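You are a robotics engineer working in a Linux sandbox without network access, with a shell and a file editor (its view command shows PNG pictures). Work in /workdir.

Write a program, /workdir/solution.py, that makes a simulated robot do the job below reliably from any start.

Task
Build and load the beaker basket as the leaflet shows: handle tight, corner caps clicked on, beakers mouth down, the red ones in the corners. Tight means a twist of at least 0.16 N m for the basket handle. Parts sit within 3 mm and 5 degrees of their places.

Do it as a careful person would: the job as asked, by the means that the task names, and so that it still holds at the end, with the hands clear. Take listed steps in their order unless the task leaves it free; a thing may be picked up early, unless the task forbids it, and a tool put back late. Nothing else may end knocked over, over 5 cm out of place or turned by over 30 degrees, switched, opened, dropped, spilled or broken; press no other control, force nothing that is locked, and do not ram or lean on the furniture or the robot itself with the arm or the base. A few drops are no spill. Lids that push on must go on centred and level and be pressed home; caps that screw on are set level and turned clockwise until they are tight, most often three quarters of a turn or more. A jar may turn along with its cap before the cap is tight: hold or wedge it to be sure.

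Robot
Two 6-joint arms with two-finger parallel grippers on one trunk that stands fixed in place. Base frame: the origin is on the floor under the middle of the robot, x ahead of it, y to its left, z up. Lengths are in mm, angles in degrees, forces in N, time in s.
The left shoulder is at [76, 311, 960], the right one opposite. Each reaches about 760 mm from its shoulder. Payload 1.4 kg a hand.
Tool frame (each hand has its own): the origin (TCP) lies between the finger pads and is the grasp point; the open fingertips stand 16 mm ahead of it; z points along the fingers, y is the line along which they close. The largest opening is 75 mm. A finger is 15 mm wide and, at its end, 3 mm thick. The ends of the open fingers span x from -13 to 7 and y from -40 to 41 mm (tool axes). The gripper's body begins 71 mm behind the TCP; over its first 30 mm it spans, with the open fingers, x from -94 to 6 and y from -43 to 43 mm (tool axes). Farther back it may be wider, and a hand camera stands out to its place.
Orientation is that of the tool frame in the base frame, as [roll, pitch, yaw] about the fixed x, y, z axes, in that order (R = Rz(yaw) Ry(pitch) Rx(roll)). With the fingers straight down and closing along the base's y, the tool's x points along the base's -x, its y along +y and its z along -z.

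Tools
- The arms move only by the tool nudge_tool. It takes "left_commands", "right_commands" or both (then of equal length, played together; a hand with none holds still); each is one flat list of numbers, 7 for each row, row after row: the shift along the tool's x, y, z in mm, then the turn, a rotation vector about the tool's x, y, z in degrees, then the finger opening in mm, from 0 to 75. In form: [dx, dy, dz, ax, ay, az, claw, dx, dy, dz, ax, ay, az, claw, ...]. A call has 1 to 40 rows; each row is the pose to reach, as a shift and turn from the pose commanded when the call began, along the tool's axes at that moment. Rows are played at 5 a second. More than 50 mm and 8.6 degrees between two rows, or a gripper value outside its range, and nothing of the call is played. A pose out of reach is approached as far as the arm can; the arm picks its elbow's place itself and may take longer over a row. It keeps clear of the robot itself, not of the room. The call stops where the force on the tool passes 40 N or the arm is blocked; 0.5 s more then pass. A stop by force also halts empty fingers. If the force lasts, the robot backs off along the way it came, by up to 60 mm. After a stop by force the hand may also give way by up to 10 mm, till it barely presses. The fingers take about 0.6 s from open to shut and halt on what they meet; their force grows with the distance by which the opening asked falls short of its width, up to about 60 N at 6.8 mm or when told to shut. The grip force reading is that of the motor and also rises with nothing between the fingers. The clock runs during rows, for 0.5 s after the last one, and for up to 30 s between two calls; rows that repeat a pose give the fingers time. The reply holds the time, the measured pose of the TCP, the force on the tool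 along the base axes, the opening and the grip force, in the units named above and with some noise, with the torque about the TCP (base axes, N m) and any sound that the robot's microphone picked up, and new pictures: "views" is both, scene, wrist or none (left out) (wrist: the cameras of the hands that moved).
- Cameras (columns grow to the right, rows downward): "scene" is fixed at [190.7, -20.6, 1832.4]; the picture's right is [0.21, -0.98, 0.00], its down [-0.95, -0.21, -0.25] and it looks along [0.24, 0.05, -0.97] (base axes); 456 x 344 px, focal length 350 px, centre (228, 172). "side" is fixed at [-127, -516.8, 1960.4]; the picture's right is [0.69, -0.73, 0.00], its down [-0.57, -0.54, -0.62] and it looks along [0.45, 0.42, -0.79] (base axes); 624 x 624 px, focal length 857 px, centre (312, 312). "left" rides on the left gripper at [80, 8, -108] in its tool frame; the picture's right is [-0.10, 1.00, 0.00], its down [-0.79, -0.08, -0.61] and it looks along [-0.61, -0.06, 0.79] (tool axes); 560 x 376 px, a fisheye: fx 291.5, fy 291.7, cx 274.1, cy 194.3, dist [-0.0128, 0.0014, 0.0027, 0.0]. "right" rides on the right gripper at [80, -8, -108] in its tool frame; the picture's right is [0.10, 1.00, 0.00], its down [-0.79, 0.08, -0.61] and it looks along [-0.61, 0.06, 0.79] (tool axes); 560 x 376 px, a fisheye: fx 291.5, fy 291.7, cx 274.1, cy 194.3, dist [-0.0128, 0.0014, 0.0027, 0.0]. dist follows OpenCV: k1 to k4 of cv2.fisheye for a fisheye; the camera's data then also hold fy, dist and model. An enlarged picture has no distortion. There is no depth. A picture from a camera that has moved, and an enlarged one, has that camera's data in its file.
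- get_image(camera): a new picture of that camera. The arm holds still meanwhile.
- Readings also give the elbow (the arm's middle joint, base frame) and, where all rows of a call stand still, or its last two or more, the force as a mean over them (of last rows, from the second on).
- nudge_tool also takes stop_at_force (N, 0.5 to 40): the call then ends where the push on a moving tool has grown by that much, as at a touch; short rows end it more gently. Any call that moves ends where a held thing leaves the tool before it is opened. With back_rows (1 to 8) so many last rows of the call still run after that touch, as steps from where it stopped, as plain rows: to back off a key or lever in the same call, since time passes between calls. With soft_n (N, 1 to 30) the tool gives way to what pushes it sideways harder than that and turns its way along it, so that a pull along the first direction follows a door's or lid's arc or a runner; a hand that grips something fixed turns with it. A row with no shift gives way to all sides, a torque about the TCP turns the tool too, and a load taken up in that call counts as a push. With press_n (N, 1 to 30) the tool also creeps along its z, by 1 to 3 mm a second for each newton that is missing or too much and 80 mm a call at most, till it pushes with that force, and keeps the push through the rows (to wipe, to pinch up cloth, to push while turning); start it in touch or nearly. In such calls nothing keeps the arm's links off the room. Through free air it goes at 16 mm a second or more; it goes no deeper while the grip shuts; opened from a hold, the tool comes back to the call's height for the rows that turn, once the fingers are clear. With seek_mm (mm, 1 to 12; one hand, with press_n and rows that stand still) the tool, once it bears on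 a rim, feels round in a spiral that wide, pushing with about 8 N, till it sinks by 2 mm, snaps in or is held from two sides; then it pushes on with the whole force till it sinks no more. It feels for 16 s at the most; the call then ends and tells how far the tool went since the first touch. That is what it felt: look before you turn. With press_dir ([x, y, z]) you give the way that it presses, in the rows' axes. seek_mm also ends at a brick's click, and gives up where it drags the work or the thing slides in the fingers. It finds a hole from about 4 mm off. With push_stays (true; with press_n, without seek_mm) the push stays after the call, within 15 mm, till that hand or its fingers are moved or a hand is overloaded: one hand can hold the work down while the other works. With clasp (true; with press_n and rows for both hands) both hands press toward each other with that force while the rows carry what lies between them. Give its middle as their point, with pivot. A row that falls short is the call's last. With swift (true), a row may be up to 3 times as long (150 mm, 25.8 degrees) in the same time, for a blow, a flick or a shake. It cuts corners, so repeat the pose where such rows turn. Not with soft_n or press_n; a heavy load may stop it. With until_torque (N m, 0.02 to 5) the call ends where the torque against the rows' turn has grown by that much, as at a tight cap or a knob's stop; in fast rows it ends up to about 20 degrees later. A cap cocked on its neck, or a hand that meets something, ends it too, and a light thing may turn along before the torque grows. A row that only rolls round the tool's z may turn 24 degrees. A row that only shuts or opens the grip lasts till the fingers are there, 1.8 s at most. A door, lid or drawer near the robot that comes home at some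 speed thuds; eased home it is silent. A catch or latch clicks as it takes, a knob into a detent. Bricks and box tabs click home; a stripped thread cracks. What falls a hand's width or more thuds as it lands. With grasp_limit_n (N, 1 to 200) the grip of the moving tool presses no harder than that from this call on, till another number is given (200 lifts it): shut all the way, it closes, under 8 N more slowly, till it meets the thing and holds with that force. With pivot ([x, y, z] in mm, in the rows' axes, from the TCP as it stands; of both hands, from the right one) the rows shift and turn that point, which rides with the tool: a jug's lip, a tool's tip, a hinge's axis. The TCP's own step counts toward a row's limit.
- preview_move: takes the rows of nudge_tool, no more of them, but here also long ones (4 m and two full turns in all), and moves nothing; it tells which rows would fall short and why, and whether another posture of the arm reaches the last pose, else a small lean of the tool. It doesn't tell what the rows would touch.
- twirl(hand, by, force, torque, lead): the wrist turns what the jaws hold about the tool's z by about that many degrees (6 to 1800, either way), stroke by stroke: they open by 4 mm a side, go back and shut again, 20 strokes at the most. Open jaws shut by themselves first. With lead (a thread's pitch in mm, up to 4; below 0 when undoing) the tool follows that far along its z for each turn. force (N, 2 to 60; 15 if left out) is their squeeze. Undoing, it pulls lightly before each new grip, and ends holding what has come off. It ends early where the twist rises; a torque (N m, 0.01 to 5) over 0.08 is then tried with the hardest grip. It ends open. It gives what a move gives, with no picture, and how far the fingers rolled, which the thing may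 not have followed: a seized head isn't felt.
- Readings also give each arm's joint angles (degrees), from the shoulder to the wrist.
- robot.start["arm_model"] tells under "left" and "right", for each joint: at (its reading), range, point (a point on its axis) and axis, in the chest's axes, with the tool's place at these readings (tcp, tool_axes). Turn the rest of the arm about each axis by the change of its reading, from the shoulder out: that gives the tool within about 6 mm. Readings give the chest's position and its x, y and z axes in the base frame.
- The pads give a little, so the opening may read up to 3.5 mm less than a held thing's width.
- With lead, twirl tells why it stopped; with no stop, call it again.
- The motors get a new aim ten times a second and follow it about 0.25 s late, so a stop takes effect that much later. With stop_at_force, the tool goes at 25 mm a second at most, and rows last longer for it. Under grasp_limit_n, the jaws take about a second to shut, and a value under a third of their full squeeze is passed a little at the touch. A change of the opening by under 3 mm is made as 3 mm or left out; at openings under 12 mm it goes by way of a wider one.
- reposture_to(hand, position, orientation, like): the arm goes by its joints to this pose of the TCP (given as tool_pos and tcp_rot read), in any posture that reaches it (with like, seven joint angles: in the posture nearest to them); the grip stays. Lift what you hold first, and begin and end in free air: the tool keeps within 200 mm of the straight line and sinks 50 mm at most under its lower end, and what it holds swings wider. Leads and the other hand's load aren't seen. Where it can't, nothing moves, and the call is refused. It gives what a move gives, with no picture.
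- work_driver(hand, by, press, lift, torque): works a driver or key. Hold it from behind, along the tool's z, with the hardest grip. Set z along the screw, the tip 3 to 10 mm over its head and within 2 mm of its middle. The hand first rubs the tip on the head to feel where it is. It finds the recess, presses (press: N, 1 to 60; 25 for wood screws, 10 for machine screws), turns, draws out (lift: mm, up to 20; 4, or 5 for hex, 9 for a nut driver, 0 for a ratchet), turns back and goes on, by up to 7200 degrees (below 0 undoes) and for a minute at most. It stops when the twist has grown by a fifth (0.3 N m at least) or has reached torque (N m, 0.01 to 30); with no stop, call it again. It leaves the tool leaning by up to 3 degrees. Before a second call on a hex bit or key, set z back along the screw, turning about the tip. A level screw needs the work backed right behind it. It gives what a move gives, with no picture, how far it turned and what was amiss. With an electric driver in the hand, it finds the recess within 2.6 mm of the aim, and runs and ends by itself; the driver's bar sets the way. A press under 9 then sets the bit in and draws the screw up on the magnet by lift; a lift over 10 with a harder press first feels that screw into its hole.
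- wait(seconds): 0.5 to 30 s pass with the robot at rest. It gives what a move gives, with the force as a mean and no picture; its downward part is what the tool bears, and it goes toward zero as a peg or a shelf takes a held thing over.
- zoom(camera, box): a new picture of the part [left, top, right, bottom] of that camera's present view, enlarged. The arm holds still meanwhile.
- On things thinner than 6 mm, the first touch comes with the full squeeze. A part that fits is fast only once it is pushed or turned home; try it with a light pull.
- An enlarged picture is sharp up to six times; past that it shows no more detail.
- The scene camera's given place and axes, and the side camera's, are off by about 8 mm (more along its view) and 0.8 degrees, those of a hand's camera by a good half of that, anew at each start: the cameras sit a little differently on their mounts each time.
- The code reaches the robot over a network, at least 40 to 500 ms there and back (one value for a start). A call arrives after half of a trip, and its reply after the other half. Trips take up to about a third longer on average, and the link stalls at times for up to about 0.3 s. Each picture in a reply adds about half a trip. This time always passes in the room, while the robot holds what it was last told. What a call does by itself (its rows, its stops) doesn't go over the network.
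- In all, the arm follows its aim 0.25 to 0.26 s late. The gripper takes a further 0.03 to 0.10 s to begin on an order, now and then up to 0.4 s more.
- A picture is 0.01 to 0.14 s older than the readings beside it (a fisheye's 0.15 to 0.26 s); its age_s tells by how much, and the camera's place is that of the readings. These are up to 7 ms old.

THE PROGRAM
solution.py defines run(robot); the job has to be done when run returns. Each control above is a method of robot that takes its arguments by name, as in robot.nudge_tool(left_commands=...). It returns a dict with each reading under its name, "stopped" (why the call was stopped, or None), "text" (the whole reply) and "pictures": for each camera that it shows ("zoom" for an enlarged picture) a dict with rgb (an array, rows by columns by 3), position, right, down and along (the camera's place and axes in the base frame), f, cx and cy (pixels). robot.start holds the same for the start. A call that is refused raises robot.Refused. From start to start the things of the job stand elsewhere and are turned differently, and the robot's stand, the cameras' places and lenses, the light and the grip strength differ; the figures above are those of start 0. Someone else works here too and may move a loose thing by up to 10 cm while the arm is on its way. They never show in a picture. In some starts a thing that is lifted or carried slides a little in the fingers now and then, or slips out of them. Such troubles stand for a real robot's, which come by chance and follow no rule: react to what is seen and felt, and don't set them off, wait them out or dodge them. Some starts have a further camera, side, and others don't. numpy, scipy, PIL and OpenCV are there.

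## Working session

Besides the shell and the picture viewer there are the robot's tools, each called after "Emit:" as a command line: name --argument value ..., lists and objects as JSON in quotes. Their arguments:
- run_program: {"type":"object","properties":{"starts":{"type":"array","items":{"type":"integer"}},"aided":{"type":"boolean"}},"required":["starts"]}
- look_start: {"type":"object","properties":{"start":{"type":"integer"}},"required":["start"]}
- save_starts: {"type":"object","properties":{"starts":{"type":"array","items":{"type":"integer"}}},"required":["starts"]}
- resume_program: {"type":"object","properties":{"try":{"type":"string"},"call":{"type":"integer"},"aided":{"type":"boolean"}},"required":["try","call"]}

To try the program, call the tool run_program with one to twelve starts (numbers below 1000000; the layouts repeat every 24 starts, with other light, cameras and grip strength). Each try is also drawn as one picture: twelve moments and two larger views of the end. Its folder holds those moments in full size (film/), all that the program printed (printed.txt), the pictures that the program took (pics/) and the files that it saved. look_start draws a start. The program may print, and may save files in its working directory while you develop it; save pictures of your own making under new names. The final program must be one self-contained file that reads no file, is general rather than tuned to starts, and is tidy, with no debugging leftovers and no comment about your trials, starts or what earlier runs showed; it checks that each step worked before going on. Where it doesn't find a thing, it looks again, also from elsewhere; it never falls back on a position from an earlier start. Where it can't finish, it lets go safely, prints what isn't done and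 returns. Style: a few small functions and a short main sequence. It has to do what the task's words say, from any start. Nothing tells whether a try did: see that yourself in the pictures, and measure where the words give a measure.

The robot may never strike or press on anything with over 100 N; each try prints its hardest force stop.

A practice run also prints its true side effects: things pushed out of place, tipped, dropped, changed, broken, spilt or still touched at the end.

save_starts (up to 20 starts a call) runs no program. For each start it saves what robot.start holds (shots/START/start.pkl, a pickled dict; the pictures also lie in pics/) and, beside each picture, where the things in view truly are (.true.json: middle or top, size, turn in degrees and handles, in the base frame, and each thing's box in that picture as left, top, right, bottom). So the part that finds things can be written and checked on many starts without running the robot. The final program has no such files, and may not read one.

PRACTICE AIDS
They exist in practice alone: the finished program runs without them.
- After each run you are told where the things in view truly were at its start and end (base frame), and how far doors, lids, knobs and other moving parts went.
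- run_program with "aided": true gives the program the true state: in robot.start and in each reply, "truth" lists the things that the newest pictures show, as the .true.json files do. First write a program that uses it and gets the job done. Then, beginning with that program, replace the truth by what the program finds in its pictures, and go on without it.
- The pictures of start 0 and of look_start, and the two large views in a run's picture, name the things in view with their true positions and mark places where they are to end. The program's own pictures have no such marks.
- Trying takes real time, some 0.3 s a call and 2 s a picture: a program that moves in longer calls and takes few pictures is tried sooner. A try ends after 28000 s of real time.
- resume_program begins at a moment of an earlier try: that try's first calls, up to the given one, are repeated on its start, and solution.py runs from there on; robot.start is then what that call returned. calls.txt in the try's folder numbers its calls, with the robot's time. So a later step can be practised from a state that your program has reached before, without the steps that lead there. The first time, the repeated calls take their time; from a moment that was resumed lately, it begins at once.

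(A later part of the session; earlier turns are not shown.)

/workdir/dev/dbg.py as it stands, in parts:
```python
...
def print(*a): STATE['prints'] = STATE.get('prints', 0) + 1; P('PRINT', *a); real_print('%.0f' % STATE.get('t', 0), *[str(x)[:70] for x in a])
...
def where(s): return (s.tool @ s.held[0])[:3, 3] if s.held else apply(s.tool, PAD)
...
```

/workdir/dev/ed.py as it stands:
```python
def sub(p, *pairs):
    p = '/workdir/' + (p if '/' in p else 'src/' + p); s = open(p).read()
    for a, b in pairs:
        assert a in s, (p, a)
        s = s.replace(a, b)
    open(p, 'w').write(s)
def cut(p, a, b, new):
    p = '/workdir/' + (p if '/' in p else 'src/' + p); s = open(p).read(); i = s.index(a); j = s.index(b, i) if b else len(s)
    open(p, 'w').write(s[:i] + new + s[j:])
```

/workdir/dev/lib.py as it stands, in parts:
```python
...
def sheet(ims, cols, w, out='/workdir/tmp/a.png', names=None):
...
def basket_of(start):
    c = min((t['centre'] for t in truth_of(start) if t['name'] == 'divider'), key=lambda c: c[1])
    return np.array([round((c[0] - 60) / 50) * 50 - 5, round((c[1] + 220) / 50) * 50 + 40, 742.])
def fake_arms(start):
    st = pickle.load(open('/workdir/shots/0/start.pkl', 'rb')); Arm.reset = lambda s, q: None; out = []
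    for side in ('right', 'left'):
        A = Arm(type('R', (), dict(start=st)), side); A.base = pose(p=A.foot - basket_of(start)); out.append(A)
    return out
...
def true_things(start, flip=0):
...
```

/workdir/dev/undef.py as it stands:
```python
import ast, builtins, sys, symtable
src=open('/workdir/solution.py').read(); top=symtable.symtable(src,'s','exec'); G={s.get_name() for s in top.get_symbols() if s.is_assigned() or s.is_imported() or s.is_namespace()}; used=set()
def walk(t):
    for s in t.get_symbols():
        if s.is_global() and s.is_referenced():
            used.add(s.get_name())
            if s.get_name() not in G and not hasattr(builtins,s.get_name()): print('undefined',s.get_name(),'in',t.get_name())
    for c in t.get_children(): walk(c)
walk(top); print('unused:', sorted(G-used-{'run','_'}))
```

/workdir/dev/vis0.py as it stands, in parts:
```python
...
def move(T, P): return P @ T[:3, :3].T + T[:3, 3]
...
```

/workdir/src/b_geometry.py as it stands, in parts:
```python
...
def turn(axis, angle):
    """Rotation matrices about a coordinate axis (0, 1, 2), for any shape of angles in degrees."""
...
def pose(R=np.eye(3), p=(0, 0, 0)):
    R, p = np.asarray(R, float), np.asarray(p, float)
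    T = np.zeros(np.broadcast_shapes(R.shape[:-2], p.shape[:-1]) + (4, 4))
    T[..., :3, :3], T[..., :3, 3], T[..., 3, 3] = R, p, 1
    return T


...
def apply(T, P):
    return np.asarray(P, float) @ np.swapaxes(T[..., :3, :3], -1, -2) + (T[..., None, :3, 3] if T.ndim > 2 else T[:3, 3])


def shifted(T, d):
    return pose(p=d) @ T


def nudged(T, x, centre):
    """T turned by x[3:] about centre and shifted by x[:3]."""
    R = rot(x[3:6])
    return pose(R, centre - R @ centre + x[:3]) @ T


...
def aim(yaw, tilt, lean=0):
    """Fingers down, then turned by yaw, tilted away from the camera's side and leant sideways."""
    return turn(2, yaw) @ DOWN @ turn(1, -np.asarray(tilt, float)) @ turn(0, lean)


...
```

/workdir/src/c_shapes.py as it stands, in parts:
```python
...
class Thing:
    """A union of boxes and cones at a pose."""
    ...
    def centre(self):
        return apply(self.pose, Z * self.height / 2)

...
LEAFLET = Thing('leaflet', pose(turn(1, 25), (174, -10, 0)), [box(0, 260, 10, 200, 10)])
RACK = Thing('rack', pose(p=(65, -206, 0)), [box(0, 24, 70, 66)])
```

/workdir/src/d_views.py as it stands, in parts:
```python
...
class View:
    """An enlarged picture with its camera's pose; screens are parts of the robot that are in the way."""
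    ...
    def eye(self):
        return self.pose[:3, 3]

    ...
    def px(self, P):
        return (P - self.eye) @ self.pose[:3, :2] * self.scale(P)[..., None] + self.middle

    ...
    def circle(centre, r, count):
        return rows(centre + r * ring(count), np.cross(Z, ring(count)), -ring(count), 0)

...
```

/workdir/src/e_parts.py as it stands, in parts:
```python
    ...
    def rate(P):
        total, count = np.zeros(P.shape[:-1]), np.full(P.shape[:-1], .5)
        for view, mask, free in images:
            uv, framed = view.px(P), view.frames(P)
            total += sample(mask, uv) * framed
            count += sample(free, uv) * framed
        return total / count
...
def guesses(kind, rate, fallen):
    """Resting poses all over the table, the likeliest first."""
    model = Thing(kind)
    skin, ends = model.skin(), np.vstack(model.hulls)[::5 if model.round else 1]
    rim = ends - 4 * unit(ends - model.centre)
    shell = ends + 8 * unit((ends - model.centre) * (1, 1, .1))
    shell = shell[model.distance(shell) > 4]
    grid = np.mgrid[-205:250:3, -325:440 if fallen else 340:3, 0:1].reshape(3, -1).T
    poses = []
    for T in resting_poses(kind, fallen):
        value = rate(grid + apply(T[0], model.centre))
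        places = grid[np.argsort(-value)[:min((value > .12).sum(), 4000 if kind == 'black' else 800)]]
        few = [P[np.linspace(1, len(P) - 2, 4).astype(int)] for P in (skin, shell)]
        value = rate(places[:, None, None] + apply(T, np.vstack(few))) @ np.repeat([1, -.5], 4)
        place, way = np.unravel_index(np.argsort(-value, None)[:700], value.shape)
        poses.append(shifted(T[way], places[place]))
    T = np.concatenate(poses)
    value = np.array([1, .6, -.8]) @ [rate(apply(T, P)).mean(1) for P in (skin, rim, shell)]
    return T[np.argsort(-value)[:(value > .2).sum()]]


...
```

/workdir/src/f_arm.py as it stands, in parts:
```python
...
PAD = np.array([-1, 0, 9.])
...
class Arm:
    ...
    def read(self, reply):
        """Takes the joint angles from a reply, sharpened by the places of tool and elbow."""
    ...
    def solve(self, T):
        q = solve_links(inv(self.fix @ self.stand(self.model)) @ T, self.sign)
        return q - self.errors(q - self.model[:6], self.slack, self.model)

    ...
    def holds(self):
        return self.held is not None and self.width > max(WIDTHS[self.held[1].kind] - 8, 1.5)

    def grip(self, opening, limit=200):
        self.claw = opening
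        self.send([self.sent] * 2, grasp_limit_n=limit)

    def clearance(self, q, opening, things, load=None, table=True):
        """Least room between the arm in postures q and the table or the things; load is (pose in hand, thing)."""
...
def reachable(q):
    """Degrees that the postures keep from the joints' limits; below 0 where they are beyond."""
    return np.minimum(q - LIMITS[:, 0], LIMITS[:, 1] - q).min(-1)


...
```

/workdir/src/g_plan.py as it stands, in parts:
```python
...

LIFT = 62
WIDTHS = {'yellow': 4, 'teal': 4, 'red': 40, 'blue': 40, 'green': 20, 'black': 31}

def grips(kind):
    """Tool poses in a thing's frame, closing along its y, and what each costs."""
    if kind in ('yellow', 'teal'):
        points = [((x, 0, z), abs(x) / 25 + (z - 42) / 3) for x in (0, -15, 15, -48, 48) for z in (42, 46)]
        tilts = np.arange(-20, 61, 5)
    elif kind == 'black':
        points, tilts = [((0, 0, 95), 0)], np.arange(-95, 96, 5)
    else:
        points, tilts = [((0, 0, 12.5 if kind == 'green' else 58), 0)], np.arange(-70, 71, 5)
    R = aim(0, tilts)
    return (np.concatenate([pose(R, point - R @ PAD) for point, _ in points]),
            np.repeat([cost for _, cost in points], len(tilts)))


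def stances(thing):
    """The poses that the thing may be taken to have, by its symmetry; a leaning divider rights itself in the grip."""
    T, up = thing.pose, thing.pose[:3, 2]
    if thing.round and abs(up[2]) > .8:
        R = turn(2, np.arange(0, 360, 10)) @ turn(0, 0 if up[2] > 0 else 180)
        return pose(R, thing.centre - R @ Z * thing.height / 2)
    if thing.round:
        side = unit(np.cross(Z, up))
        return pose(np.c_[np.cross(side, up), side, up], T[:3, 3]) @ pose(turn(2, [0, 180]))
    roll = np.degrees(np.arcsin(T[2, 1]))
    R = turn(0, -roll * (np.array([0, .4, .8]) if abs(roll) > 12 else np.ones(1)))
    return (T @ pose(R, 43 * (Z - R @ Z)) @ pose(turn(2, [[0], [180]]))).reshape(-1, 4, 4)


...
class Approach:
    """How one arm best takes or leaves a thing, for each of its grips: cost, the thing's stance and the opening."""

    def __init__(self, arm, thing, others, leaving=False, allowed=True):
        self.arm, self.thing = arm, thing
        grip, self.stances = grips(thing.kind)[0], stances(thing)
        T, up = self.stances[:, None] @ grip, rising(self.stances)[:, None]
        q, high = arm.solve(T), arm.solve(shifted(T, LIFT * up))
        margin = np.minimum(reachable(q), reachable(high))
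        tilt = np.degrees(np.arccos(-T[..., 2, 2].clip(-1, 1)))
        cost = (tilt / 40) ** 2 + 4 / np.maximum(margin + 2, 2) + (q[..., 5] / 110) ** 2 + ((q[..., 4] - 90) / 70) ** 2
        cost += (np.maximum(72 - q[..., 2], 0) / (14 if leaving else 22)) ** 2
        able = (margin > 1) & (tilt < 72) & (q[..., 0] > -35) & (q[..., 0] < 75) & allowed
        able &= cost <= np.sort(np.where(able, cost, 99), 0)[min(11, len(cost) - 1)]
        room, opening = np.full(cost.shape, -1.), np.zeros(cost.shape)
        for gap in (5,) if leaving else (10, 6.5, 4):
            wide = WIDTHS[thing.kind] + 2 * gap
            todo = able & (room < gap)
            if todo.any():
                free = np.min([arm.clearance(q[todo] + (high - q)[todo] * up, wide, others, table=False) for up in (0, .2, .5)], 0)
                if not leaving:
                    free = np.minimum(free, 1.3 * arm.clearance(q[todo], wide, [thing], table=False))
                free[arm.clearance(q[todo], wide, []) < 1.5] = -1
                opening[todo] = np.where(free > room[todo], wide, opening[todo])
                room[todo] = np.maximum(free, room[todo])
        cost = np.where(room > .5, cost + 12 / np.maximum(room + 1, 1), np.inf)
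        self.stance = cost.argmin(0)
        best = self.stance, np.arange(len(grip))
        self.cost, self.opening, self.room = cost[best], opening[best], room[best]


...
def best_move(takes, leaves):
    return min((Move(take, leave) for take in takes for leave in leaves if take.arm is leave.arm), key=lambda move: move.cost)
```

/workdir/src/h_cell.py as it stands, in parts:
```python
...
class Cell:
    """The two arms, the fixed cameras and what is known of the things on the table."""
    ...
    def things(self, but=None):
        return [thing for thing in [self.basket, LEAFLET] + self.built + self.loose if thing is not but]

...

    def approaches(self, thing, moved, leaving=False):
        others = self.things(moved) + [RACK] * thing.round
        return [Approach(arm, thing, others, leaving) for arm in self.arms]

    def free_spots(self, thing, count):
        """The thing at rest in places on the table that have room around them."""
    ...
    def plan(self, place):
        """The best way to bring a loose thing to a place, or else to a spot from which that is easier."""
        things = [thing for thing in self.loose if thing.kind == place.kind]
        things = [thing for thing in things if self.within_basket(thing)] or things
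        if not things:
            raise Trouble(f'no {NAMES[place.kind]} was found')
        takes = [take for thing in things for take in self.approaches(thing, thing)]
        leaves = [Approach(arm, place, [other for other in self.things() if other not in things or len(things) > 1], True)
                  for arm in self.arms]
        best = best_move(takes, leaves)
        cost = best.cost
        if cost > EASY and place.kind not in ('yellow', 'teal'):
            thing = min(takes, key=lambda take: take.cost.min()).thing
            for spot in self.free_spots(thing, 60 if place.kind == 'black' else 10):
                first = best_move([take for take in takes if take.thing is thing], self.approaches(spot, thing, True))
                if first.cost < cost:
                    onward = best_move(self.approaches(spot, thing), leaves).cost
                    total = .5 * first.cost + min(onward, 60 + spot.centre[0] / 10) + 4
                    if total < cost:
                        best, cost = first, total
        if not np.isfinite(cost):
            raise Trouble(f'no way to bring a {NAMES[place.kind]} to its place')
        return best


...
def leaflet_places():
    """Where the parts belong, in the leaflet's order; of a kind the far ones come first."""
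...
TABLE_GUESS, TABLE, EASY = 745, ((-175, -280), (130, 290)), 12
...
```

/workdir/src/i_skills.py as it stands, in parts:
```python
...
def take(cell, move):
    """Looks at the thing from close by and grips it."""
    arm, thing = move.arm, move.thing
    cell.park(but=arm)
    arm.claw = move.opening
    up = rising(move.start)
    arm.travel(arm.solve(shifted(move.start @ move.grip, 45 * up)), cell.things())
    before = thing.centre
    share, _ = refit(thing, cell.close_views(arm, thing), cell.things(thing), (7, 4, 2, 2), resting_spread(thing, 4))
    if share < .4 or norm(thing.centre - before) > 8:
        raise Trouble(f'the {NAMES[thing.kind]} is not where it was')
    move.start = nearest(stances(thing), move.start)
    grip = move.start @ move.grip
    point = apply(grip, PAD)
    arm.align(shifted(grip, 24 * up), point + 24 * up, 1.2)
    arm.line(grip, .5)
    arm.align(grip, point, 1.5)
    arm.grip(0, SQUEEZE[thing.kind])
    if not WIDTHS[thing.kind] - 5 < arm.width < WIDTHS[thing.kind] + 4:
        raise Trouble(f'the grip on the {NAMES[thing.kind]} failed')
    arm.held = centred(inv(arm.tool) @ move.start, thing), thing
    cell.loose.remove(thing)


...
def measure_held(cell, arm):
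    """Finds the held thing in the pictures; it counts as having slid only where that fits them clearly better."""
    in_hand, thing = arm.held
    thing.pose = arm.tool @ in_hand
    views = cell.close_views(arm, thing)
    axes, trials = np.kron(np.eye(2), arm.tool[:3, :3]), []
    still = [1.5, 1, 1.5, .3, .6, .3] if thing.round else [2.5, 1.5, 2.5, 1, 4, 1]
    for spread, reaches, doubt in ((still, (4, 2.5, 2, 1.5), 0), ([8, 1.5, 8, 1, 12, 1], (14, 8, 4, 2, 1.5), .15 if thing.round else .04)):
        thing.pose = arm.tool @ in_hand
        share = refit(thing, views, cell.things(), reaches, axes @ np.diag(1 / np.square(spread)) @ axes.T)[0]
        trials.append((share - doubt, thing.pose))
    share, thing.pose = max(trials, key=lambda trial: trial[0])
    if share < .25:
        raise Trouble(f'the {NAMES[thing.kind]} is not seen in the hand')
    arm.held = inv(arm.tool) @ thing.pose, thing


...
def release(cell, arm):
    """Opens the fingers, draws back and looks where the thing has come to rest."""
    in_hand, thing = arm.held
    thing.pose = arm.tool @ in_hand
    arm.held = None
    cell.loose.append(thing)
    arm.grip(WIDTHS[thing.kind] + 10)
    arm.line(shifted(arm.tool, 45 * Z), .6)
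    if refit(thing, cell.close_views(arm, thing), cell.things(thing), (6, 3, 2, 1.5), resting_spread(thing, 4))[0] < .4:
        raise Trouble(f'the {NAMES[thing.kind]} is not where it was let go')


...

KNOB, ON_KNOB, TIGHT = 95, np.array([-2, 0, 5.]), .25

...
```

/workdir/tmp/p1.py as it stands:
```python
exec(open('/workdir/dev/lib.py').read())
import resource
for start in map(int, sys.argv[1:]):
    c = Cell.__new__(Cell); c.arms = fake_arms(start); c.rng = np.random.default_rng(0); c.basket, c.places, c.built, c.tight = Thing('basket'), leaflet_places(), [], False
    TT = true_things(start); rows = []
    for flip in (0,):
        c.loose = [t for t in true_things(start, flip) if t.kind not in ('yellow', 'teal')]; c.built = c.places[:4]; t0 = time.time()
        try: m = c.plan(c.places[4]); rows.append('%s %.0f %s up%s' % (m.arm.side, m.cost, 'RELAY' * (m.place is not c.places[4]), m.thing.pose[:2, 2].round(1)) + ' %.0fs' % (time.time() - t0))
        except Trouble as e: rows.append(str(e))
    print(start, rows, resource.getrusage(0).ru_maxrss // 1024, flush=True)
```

```bash
cd /workdir && cat > tmp/p2.py <<'EOF'
exec(open('/workdir/dev/lib.py').read())
start, flip = int(sys.argv[1]), int(sys.argv[2])
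arms = fake_arms(start); TT = true_things(start, flip); h = [t for t in TT if t.kind == 'black'][0]
groups = [[Thing('basket')], [LEAFLET], leaflet_places()[:4], [RACK] + [t for t in TT if t.kind in ('red', 'green')]]
base = stances(h)[:1]
for arm in arms:
  for at, wide in ((95, 31), (70, 15), (50, 15), (30, 15), (8, 25.6)):
    rows = []
    for roll in range(-180, 180, 5):
      for skew in (0, -15, 15, -30, 30):
        tilts = np.arange(-180, 180, 5); R = aim(0, tilts); G = pose(R, at * Z - R @ (-1, 0, 11))
        S = base[0] @ pose(turn(2, roll)); c = apply(S, at * Z); T = nudged(np.eye(4), np.r_[0, 0, 0, 0, 0, skew], c) @ S @ G
        q = arm.solve(T); m = reachable(q); ok = (m > -4) & (T[:, 2, 2] < -.1)
        if not ok.any(): continue
        w = wide + 8; rooms = np.array([arm.clearance(q[ok], w, g, table=False) for g in groups] + [arm.clearance(q[ok], w, []) + 2]).T
        for k, r in zip(np.flatnonzero(ok), rooms): rows.append((min(r.min(), m[k] + 4), roll, skew, tilts[k], m[k], r.round(1), q[k].round()))
    rows.sort(key=lambda r: -r[0]); print(arm.side, at, len(rows))
    for r in rows[:1] + [r for r in rows if abs(r[2]) == 15][:1] + [r for r in rows if r[2] == 0][:2]: print('   %.1f roll %d skew %d tilt %d margin %.1f' % r[:5], *r[5:])
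EOF
python3 tmp/p2.py 7 0; python3 - <<'EOF'
import pickle
st=pickle.load(open('/workdir/shots/7/start.pkl','rb')); print(st['arm_model']['right'])
EOF
```

```text
right 95 1742
   -2.2 roll 0 skew -30 tilt 135 margin 13.4 [-1.5 16.7  3.1 -2.2 10.5] [ 23.  77.  37.  24.  64. -27.]
   -3.9 roll -10 skew -15 tilt 130 margin -2.4 [-3.9 15.7  2.3  9.2  7.1] [ 24.  83.  22.  38.  64. -46.]
   -7.6 roll -25 skew 0 tilt 115 margin 8.7 [-7.6 17.6 -5.9 25.   2.9] [ 29.  77.  33.  34.  78. -63.]
   -7.8 roll -20 skew 0 tilt 130 margin 13.7 [-7.8 16.1  1.1  6.1  3.8] [ 24.  76.  38.  29.  60. -63.]
right 70 1895
   4.2 roll 0 skew -30 tilt 130 margin 4.1 [ 4.2 22.4 25.  10.2  9.7] [ 22.  80.  28.  35.  66. -30.]
   1.2 roll -25 skew 15 tilt 110 margin 7.4 [ 1.2 22.1  2.4 25.   5.7] [ 26.  77.  31.  41.  73. -79.]
   0.1 roll -20 skew 0 tilt 120 margin 9.6 [ 0.1 21.7 10.4 25.   6.1] [ 24.  77.  34.  37.  69. -65.]
   -2.9 roll -25 skew 0 tilt 110 margin 11.9 [-2.9 22.6  1.2 25.   5.7] [ 28.  75.  36.  35.  82. -64.]
right 50 2017
   2.8 roll -10 skew -30 tilt 120 margin 0.6 [ 2.8 22.7 25.  25.   7.3] [ 24.  80.  25.  42.  79. -35.]
   -1.9 roll -20 skew -15 tilt 115 margin 14.8 [-1.9 22.8 13.9 25.   5.6] [ 26.  74.  39.  34.  82. -51.]
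   -2.4 roll -25 skew 0 tilt 105 margin 11.6 [-2.4 22.6  3.4 25.   5.3] [ 28.  75.  36.  38.  86. -64.]
   -3.5 roll -25 skew 0 tilt 110 margin 20.4 [-3.5 22.3  8.6 25.   5. ] [ 26.  71.  44.  31.  81. -65.]
right 30 2117
   2.1 roll 150 skew 30 tilt -100 margin 10.3 [ 4.3 20.4 25.   2.1  4.3] [15. 78. 34. 40. 71. 77.]
   -0.3 roll -5 skew -15 tilt 130 margin 7.0 [-0.3 20.9 25.   8.   7.3] [ 18.  78.  31.  40.  58. -51.]
   -0.6 roll 165 skew 0 tilt -115 margin 8.0 [ 0.3 21.2 25.  -0.6  6.3] [ 14.  79.  34.  44.  67. 105.]
   -1.1 roll -15 skew 0 tilt 130 margin 15.0 [-1.1 20.5 25.   5.5  5.2] [ 17.  75.  39.  37.  54. -69.]
right 8 2244
   6.7 roll 0 skew -30 tilt 130 margin 23.0 [ 6.7 17.3 25.   8.   7.6] [ 16.  71.  47.  28.  62. -36.]
   6.0 roll -5 skew -15 tilt 130 margin 13.1 [ 6.1 16.1 25.   7.3  6. ] [ 15.  75.  37.  38.  57. -53.]
   2.1 roll -15 skew 0 tilt 130 margin 19.2 [ 2.1 16.1 25.   3.9  3.1] [ 15.  73.  43.  36.  53. -71.]
   0.2 roll 160 skew 0 tilt -95 margin 5.7 [ 0.8 18.4 25.   0.2  3.8] [ 18.  71.  45.  41.  89. 107.]
left 95 2087
   -2.2 roll 165 skew 15 tilt -55 margin 6.1 [-2.2 16.7  3.2 19.2  5.7] [ 25.  78.  30.  38.  73. -51.]
   -2.2 roll 165 skew 15 tilt -55 margin 6.1 [-2.2 16.7  3.2 19.2  5.7] [ 25.  78.  30.  38.  73. -51.]
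   -3.4 roll 165 skew 0 tilt -45 margin 1.4 [-3.4 15.2 -0.9 10.8  5.4] [ 20.  81.  25.  42.  55. -67.]
   -3.7 roll 160 skew 0 tilt -60 margin 1.8 [-3.7 16.5  1.1 25.   4.4] [ 25.  80.  26.  44.  72. -66.]
left 70 1935
   -1.1 roll 170 skew 30 tilt -50 margin 6.2 [-0.2 23.3 -1.1 25.   7.7] [ 27.  79.  30.  33.  77. -33.]
   -3.2 roll 150 skew -15 tilt -50 margin 19.8 [-2.9 15.6 -3.2 25.   4.2] [ 23.  74.  44.  27.  56. -83.]
   -2.6 roll -25 skew 0 tilt 85 margin -3.5 [-1.9 23.7 -2.6 25.   7.2] [ 27.  83.  20.  51.  98. 114.]
   -3.6 roll -25 skew 0 tilt 80 margin 0.8 [-3.6 23.5 -2.4 25.   6.8] [ 26.  77.  34.  42.  93. 112.]
left 50 1800
   -0.7 roll 175 skew 30 tilt -45 margin 1.6 [-0.7 22.7  4.  25.   7.9] [ 26.  82.  26.  32.  71. -29.]
   -4.0 roll 150 skew -15 tilt -45 margin 11.4 [-2.8  3.9 -4.  25.   3.4] [ 23.  79.  35.  29.  51. -82.]
   -2.4 roll 160 skew 0 tilt -45 margin 5.3 [-2.4 21.  -1.7 25.   5. ] [ 25.  81.  29.  32.  59. -64.]
   -4.1 roll 155 skew 0 tilt -60 margin -2.6 [-4.1 22.  -2.8 25.   4.7] [ 29.  83.  21.  40.  77. -64.]
left 30 1656
   -3.4 roll 150 skew -15 tilt -45 margin 0.8 [-3.4  3.6  0.2 25.   2.7] [ 25.  84.  25.  33.  52. -80.]
   -3.4 roll 150 skew -15 tilt -45 margin 0.8 [-3.4  3.6  0.2 25.   2.7] [ 25.  84.  25.  33.  52. -80.]
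   -4.5 roll 160 skew 0 tilt -35 margin 8.0 [-4.5 16.2 -3.  25.   2.7] [ 24.  82.  32.  23.  49. -61.]
   -4.8 roll 160 skew 0 tilt -40 margin 0.8 [-4.8 20.7 -3.6 25.   4.1] [ 25.  84.  25.  30.  54. -62.]
left 8 1484
   -6.2 roll 130 skew 15 tilt -70 margin -1.2 [-6.2 25.  -5.3 -2.6 -3.3] [ 42.  89.  23.  20. 115. -55.]
   -6.2 roll 130 skew 15 tilt -70 margin -1.2 [-6.2 25.  -5.3 -2.6 -3.3] [ 42.  89.  23.  20. 115. -55.]
   -8.9 roll 125 skew 0 tilt -85 margin -3.5 [-7.8 25.   3.9 -8.9 -3.2] [ 43.  91.  21.  18. 121. -64.]
   -9.8 roll 140 skew 0 tilt -65 margin 17.4 [-9.8 21.4  0.2 11.1 -2. ] [ 36.  77.  41.  15.  91. -64.]
{'at': [-27.33, 5.79, 0.0, 102.47, 72.07, 90.56, -26.81], 'range': [[-148.0, 173.0], [-88.0, 118.0], [0.0, 0.0], [2.0, 175.0], [-88.0, 88.0], [2.0, 178.0], [-118.0, 118.0]], 'point': [[60.0, -300.0, -40.9], [77.8, -309.2, 0.0], [77.8, -309.2, 0.0], [101.4, -321.4, 262.7], [324.8, -436.8, 242.8], [359.5, -454.8, 168.6], [324.1, -436.9, 133.5]], 'axis': [[0.0, 0.0, 1.0], [0.4591, 0.8884, 0.0], [0.0, 0.0, 0.0], [0.4591, 0.8884, 0.0], [0.4591, 0.8884, 0.0], [-0.8884, 0.4591, 0.0059], [-0.0097, -0.0061, -0.9999]], 'slides': [False, False, False, False, False, False, False], 'tcp': [278.8, -437.3, 3.0], 'tool_axes': [[-0.9999, 0.0091, 0.0097], [0.009, 0.9999, -0.0061], [-0.0097, -0.0061, -0.9999]]}
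```

```bash
cd /workdir && cat > tmp/e.py <<'EOF'
exec(open('/workdir/dev/ed.py').read())
cut('g_plan.py', "def grips", "def stances", '''def grips(kind):
    """Tool poses in a thing's frame, closing along its y, and what each costs. The handle's socket is a last resort."""
    if kind in ('yellow', 'teal'):
        ways = [((x, 0, z), aim(0, range(-20, 61, 5)), abs(x) / 25 + (z - 42) / 3) for x in (0, -15, 15, -48, 48) for z in (42, 46)]
    elif kind == 'black':
        ways = [((0, 0, KNOB), aim(0, range(-95, 96, 5)), 0)]
        ways += [((0, 0, 8), turn(0, skew) @ aim(0, np.r_[-140:-85:5, 90:145:5]), 20 + abs(skew) / 15) for skew in (0, -15, 15)]
    else:
        ways = [((0, 0, 12.5 if kind == 'green' else 58), aim(0, range(-70, 71, 5)), 0)]
    return (np.concatenate([pose(R, point - R @ PAD) for point, R, _ in ways]),
            np.concatenate([np.full(len(R), cost) for _, R, cost in ways]))


''')
sub('g_plan.py', ("LIFT = 62", "LIFT, KNOB = 62, 95"), ("pose(turn(2, [0, 180]))\n    roll", "pose(turn(2, np.add.outer([0, 180], [0, -8, 8, -18, 18]).ravel()))\n    roll"),
  ("        able = (margin", "        cost += thing.round * (T[..., 2, 1] / .15) ** 2\n        able = (margin"),
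  ("def __init__(self, arm, thing, others, leaving=False, allowed=True):", "def __init__(self, arm, thing, others, leaving, allowed):"))
sub('i_skills.py', ("KNOB, ON_KNOB, TIGHT = 95, np", "ON_KNOB, TIGHT = np"), ("WIDTHS[thing.kind] - 5 < arm.width < WIDTHS[thing.kind] + 4", "max(.65 * WIDTHS[thing.kind] - 2, 0) < arm.width < WIDTHS[thing.kind] + 4"),
  ("arm.grip(WIDTHS[thing.kind] + 10)", "arm.grip(arm.width + 11.5)"), ("[8, 1.5, 8, 1, 12, 1]", "[8, 1.5, 8, 3, 12, 3]"))
sub('f_arm.py', ("self.width > max(WIDTHS[self.held[1].kind] - 8, 1.5)", "self.width > 1"))
sub('h_cell.py', ("""    def approaches(self, thing, moved, leaving=False):
        others = self.things(moved) + [RACK] * thing.round
        return [Approach(arm, thing, others, leaving) for arm in self.arms]
""", '''    def approaches(self, thing, moved, leaving=False, partners=None):
        """Each arm's approach to a thing, with the grips that also serve at the other end of the move."""
        others = self.things(moved) + [RACK] * thing.round
        allowed = [np.isfinite(partner.cost) for partner in partners] if partners else [True, True]
        return [Approach(arm, thing, others, leaving, some) for arm, some in zip(self.arms, allowed)]
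'''))
cut('h_cell.py', "        leaves = [Approach(arm, place", "        if not np.isfinite(cost)", '''        leaves = self.approaches(place, things[0] if len(things) == 1 else None, True)
        best = best_move(takes, leaves)
        cost = best.cost
        if cost > EASY and place.kind not in ('yellow', 'teal'):
            thing = min(takes, key=lambda take: take.cost.min()).thing
            takes = [take for take in takes if take.thing is thing]
            for spot in self.free_spots(thing, 60 if place.kind == 'black' else 10):
                first = best_move(takes, self.approaches(spot, thing, True, takes))
                if .5 * first.cost + 6 < cost:
                    onward = best_move(self.approaches(spot, thing, False, leaves), leaves).cost
                    total = .5 * first.cost + min(onward, 60 + spot.centre[0] / 10) + 4
                    if total < cost:
                        best, cost = first, total
''')
sub('e_parts.py', ("        value = rate(places[:, None, None] + apply(T, np.vstack(few))) @ np.repeat([1, -.5], 4)\n", "        value = np.array([rate(places[:, None] + P) @ np.repeat([1, -.5], 4) for P in apply(T, np.vstack(few))]).T\n"))
sub('tmp/p1.py', ("'%s %.0f %s up%s' % (m.arm.side,", "'%s %s %s %s %s %.0f %s up%s' % (apply(m.grip, PAD).round(), np.round(m.rooms, 1), m.opening, m.arm.solve(m.start @ m.grip).round(), m.arm.side,"))
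EOF
python3 tmp/e.py; grep -h "grip (0, 40)" runs/020_start*/out.txt | awk '{printf "%s ", $5}'; echo; timeout 500 python3 tmp/p1.py $(seq 0 23)
```

```text
3.1 3.1 3.1 3.1 3.2 3.2 3.2 3.2 3.2 3.2 3.2 3.2 3.2 3.4 3.2 3.4 
0 ['[ 0.  0. 95.] [ 4.4 21.5] 39.0 [ 43.  65.  51.  49.  65. -60.] left 9  up[0.3 1. ] 0s'] 96
1 ['[ 0.  0. 95.] [13. 25.] 51.0 [ 68.  64.  65.  63. 115. -62.] right 5  up[-0.7  0.7] 1s'] 114
2 ['[ 0.  0. 95.] [13. 25.] 51.0 [12. 59. 71. 68. 87.  9.] right 5  up[1.  0.1] 0s'] 114
3 ['[ 0.  0. 95.] [12.9 16.7] 51.0 [ 57.  48.  87.  28.  67. -51.] left 6  up[0.4 0.9] 0s'] 114
4 ['[ 0.  0. 95.] [ 5.3 12.5] 51.0 [ 46.  64.  54.  47.  71. -52.] left 9  up[0.2 1. ] 0s'] 114
5 ['[ 0.  0. 95.] [ 1.6 25. ] 51.0 [ 21.  42. 101.  44.  78.  23.] right 9  up[ 1.  -0.1] 0s'] 114
6 ['[ 0.  0. 95.] [13. 25.] 51.0 [17. 62. 65. 70. 85. 16.] right 6  up[1. 0.] 0s'] 114
7 ['[0. 0. 8.] [ 0.5 25. ] 39.0 [ 17.  75.  38.  38.  61. -53.] right 36 RELAY up[0. 1.] 4s'] 114
8 ['[ 0.  0. 95.] [13. 25.] 51.0 [  7.   3. 165. -14.  68. -38.] right 6  up[-0.6 -0.8] 0s'] 114
9 ['[ 0.  0. 95.] [13. 25.] 51.0 [-13.  50. 101.  49.  57.  54.] right 4  up[ 0.3 -1. ] 0s'] 120
10 ['[ 0.  0. 95.] [ 6.3 12. ] 44.0 [ 45.  62.  59.  39.  67. -66.] left 9  up[0.4 0.9] 0s'] 120
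11 ['[ 0.  0. 95.] [ 9.4 25. ] 51.0 [ 20.  64.  60.  72.  96. -18.] right 6  up[0.8 0.6] 0s'] 120
12 ['[ 0.  0. 95.] [12.9 25. ] 51.0 [ 44.  40.  98.  32. 100.  51.] right 2 RELAY up[ 1.  -0.1] 4s'] 124
13 ['[ 0.  0. 95.] [ 4.7 24. ] 39.0 [  52.   54.   73.   48.   80. -111.] left 7 RELAY up[1.  0.3] 6s'] 132
14 ['[ 0.  0. 95.] [13. 25.] 51.0 [-12.  61.  68.  68.  75.  40.] right 5  up[ 0.6 -0.8] 0s'] 133
15 ['[ 0.  0. 95.] [13. 25.] 51.0 [-16.  13. 157. -23.  69. -30.] right 5  up[-0.9 -0.3] 0s'] 133
16 ['[ 0.  0. 95.] [13. 25.] 51.0 [ 75.  44. 120.  25. 132. -77.] right 5  up[-0.9  0.4] 0s'] 138
17 ['[ 0.  0. 95.] [11.4 25. ] 51.0 [  1.  35. 120.  24.  67.  90.] right 6  up[ 0. -1.] 1s'] 141
18 ['[ 0.  0. 95.] [13. 25.] 51.0 [ -5.   6. 164. -23.  87.  -4.] right 6  up[-1.  0.] 0s'] 141
19 ['[ 0.  0. 95.] [13. 25.] 51.0 [-2. 55. 85. 67. 89.  2.] right 4  up[ 1.  -0.1] 0s'] 141
20 ['[ 0.  0. 95.] [13. 25.] 51.0 [ 50.  37. 137.  16. 132. -74.] right 5  up[-0.6  0.8] 0s'] 141
21 ['[ 0.  0. 95.] [13. 25.] 51.0 [-25.  45. 121.  43.  57.  44.] right 4  up[ 0.2 -1. ] 0s'] 141
22 ['[ 0.  0. 95.] [13. 25.] 51.0 [45. 44. 93. 36. 94. 27.] right 2 RELAY up[0.9 0.3] 7s'] 141
23 ['[ 0.  0. 95.] [10.8 16.7] 51.0 [ 57.  53.  76.  39.  63. -84.] left 9  up[0.8 0.6] 0s'] 141
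```

```bash
cd /workdir && cat > tmp/e.py <<'EOF'
exec(open('/workdir/dev/ed.py').read())
sub('g_plan.py', ("np.full(cost.shape, -1.)", "np.full(cost.shape, -9.)"), ("(10, 6.5, 4):", "(10, 6.5, 4, 2.5):"), ("[]) < 1.5] = -1", "[]) < 1.5] = -9"),
  ("np.where(room > .5, cost + 12 / np.maximum(room + 1, 1), np.inf)", "np.where(room > -1.5, cost + 12 / np.maximum(room + 1, 1) + 10 * np.maximum(.5 - room, 0), np.inf)"))
sub('f_arm.py', ("self.width > 1\n", "self.width > 1.5\n"))
sub('i_skills.py', ("max(.65 * WIDTHS[thing.kind] - 2, 0) < arm.width", ".7 * WIDTHS[thing.kind] - 1 < arm.width"))
EOF
python3 tmp/e.py; timeout 500 python3 tmp/p1.py 0 4 5 7 13; dev/mk.sh x1; python3 dev/undef.py; cat > tmp/p4.py <<'EOF'
exec(open('/workdir/dev/lib.py').read())
for start in map(int, sys.argv[1:]):
    c = Cell.__new__(Cell); c.arms = fake_arms(start); c.rng = np.random.default_rng(0); c.basket, c.places, c.built, c.tight = Thing('basket'), leaflet_places(), [], False
    c.loose = true_things(start); rows = []; t0 = time.time()
    for k, t in enumerate([t for t in c.loose if t.kind == 'red']): t.kind = 'red' if k % 2 else 'blue'
    for place in c.places:
        for _ in range(3):
            try: m = c.plan(place)
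            except Trouble as e: rows.append(place.kind[0] + ('-' if 'was found' in str(e) else ' NOWAY')); c.built.append(place); break
            rows.append('%s%s%.0f%s' % (place.kind[0], m.arm.side[0].upper(), m.cost, ('(%.0f,%.0f)' % m.rooms) * int(min(m.rooms) < 2)) + '>' * (m.place is not place)); m.thing.pose = m.end
            if m.place is place: c.loose.remove(m.thing); c.built.append(m.thing); break
    print(start, ' '.join(rows), '%.0fs' % (time.time() - t0), flush=True)
EOF
timeout 550 python3 tmp/p4.py $(seq 0 23)
```

```text
0 ['[ 0.  0. 95.] [ 4.4 21.5] 39.0 [ 43.  65.  51.  49.  65. -60.] left 9  up[0.3 1. ] 0s'] 96
4 ['[ 0.  0. 95.] [ 5.3 12.5] 51.0 [ 46.  64.  54.  47.  71. -52.] left 9  up[0.2 1. ] 0s'] 100
5 ['[ 0.  0. 95.] [ 1.6 25. ] 51.0 [ 21.  42. 101.  44.  78.  23.] right 9  up[ 1.  -0.1] 0s'] 101
7 ['[0. 0. 8.] [ 1.8 25. ] 36.0 [ 17.  75.  38.  38.  61. -53.] right 32 RELAY up[0. 1.] 4s'] 103
13 ['[ 0.  0. 95.] [ 4.7 24. ] 39.0 [  52.   54.   73.   48.   80. -111.] left 7 RELAY up[1.  0.3] 7s'] 110
1688 solution.py
unused: ['VIEWS', 'restore']
0 yR4 yR3 tR7 tR3 bL9 gR5 gL4 gR2 g- rL5 bL5 rL4 bR5 bL4 rL4 bL5 rL4 11s
1 yR4 yR3 tR7 tR3 bR5 gR5 gL4 gR2 g- rL5 bL5 rL4 bR5 bL4 rL5 bL4 rL5 8s
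2 yR3 yR2 tR5 tR3 bR5 gR4 gL5 gR2 g- rR5 bL7(13,2) rL4 bL6 bL5 rL4 bL5 rL4 8s
3 yR2 yR4 tR3 tR2 bL6 gR3 gL4 gR2 g- rR5 bR4 rL4 bR4 bL4 rL4 bL4 rL4 12s
4 yR4 yR3 tR7 tR3 bL9 gR5 gL5 gR2 g- rR5 bL5 rL4 bL5 bL4 rL4 bL4 rL5 9s
5 yR2 yR2 tR4 tR3 bR9(2,25) gR4 gL6 gR2 g- rR5 bR5 rL5 bR4 bL4 rL5 bL4 rL5 8s
6 yR5 yR3 tR7 tR3 bR6 gR5 gR2> gL4 g NOWAY g NOWAY rR5 bL5 rL4 bL5 bL4 rL4 bL4 rL7 13s
7 yR4 yR6 tR7 tR3 bR32(2,25)> bR5 gR5 gL5 gR2 g- rL5 bL5 rL4 bR5 bL4 rL4 bL5 rL5 15s
8 yR3 yR2 tR4 tR3 bR6 gR4 gL3 gR3 g- rL4 bL4 rL4 bL4 bL4 rL4 bL4 rL4 11s
9 yR4 yR3 tR7 tR3 bR4 gR5 gL4 gR2 g- rR5 bL5 rL4 bL5 bL4 rL4 bL5 rL4 9s
10 yR4 yR3 tR7 tR3 bL9 gR5 gL4 gR2 g- rR5 bL5 rL4 bL5 bL4 rL4 bL4 rL5 9s
11 yR3 yR2 tR5 tR3 bR6 gR4 gL5 gR2 g- rR4 bL7(13,2) rL5 bR5 bL4 rL4 bL4 rL5 9s
12 yR2 yR2 tR4 tR3 bR2> bR4 gR4 gL5 gR2 g- rR4 bR5 rL5 bL9(13,1) bL4 rL4 bL5 rL4 14s
13 yR3 yR5 tR4 tR3 bL7> bR5 gR4 gR10(1,25)> gL5 gR37(-1,25)> gR2 g- rR4 bR6 rL5 bR5 bL5 rL4 bL6 rL4 24s
14 yR3 yR6(2,24) tR5 tR3 bR5 gR4 gL5 gR2 g- rR4 bL7(13,2) rL4 bR6 bL4 rL4 bL5 rL5 9s
15 yR2 yR2 tR3 tR2 bR5 gR3 gL5 gR2 g- rR5 bR4 rL4 bR4 bL4 rL4 bL4 rL4 10s
16 yR4 yR5 tR7 tR3 bR5 gR5 gL4 gL6 g- rL5 bL5 rL4 bR5 bL4 rL4 bL5 rL8 9s
17 yR4 yR6 tR7 tR3 bR6 gR5 gL4 gR2 g- rR5 bL5 rL4 bL5 bL4 rL4 bL5 rL5 9s
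18 yR2 yR2 tR3 tR3 bR6 gR3 gR4 gR3 g- rR4 bR4 rR4 bR4 bL4 rL5 bL4 rL6 10s
19 yR2 yR5 tR4 tR3 bR4 gR4 gL5 gR2 g- rR4 bR5 rL5 bR5 bL5 rL4 bL5 rL4 11s
20 yR3 yR2 tR5 tR3 bR5 gR4 gL5 gR3 g- rR4 bL7(13,2) rL4 bR6 bL5 rL4 bL5 rL4 9s
21 yR3 yR3 tR4 tR3 bR4 gR4 gL4 gR2 g- rR4 bL4 rL4 bL4 bL4 rL3 bL4 rL4 9s
22 yR3 yR2 tR5 tR3 bR2> bR4 gR4 gL5 gR2 g- rL6 bR6 rL4 bR5 bL4 rL5 bL4 rL5 17s
23 yR2 yR2 tR3 tR3 bL9 gR3 gR4 gR5 g- rR4 bR4 rR4 bR5 bL4 rL5 bL4 rL5 10s
```

```bash
cd /workdir && cat > tmp/p5.py <<'EOF'
exec(open('/workdir/dev/lib.py').read())
ims = []
for s in range(24):
    B = basket_of(s); st = pickle.load(open(f'/workdir/shots/{s}/start.pkl', 'rb')); v = View(st['pictures']['scene']); v.pose = shifted(v.told, -B)
    g = np.stack([*np.mgrid[230:-220:-1.6, 380:-340:-1.6], np.full((282, 450), 10.)], -1)
    im = cv2.remap(v.rgb[..., ::-1], v.px(g).astype('f4'), None, cv2.INTER_CUBIC)
    for t in true_things(s):
        if t.kind == 'green': cv2.circle(im, (int((380 - t.centre[1]) / 1.6), int((230 - t.centre[0]) / 1.6)), 16, (255, 0, 255), 1)
    ims.append(im)
    if s in (6, 13): print(s, B, [(t.kind, t.centre.round().tolist()) for t in true_things(s) if t.kind != 'yellow'])
sheet(ims, 4, 420, names=range(24))
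EOF
python3 tmp/p5.py
```

```text
6 [495.  40. 742.] [('red', [-145.0, 288.0, 36.0]), ('red', [-29.0, 282.0, 36.0]), ('red', [56.0, 251.0, 36.0]), ('red', [221.0, 248.0, 36.0]), ('red', [-29.0, 204.0, 36.0]), ('red', [-113.0, 174.0, 36.0]), ('red', [60.0, 161.0, 36.0]), ('green', [-194.0, 124.0, 7.0]), ('red', [-158.0, 62.0, 36.0]), ('green', [164.0, -25.0, 9.0]), ('green', [-184.0, -27.0, 9.0]), ('black', [-129.0, -205.0, 15.0]), ('teal', [61.0, -206.0, 30.0]), ('teal', [65.0, -260.0, 30.0])]
13 [495. -60. 742.] [('red', [136.0, 295.0, 36.0]), ('red', [52.0, 284.0, 36.0]), ('red', [-99.0, 272.0, 36.0]), ('red', [-22.0, 254.0, 36.0]), ('red', [-33.0, 173.0, 36.0]), ('red', [57.0, 156.0, 36.0]), ('red', [153.0, 154.0, 36.0]), ('red', [-156.0, 140.0, 36.0]), ('green', [164.0, -4.0, 9.0]), ('black', [-157.0, -42.0, 14.0]), ('green', [167.0, -91.0, 9.0]), ('green', [-56.0, -150.0, 9.0]), ('teal', [63.0, -211.0, 30.0]), ('teal', [65.0, -260.0, 30.0])]
```

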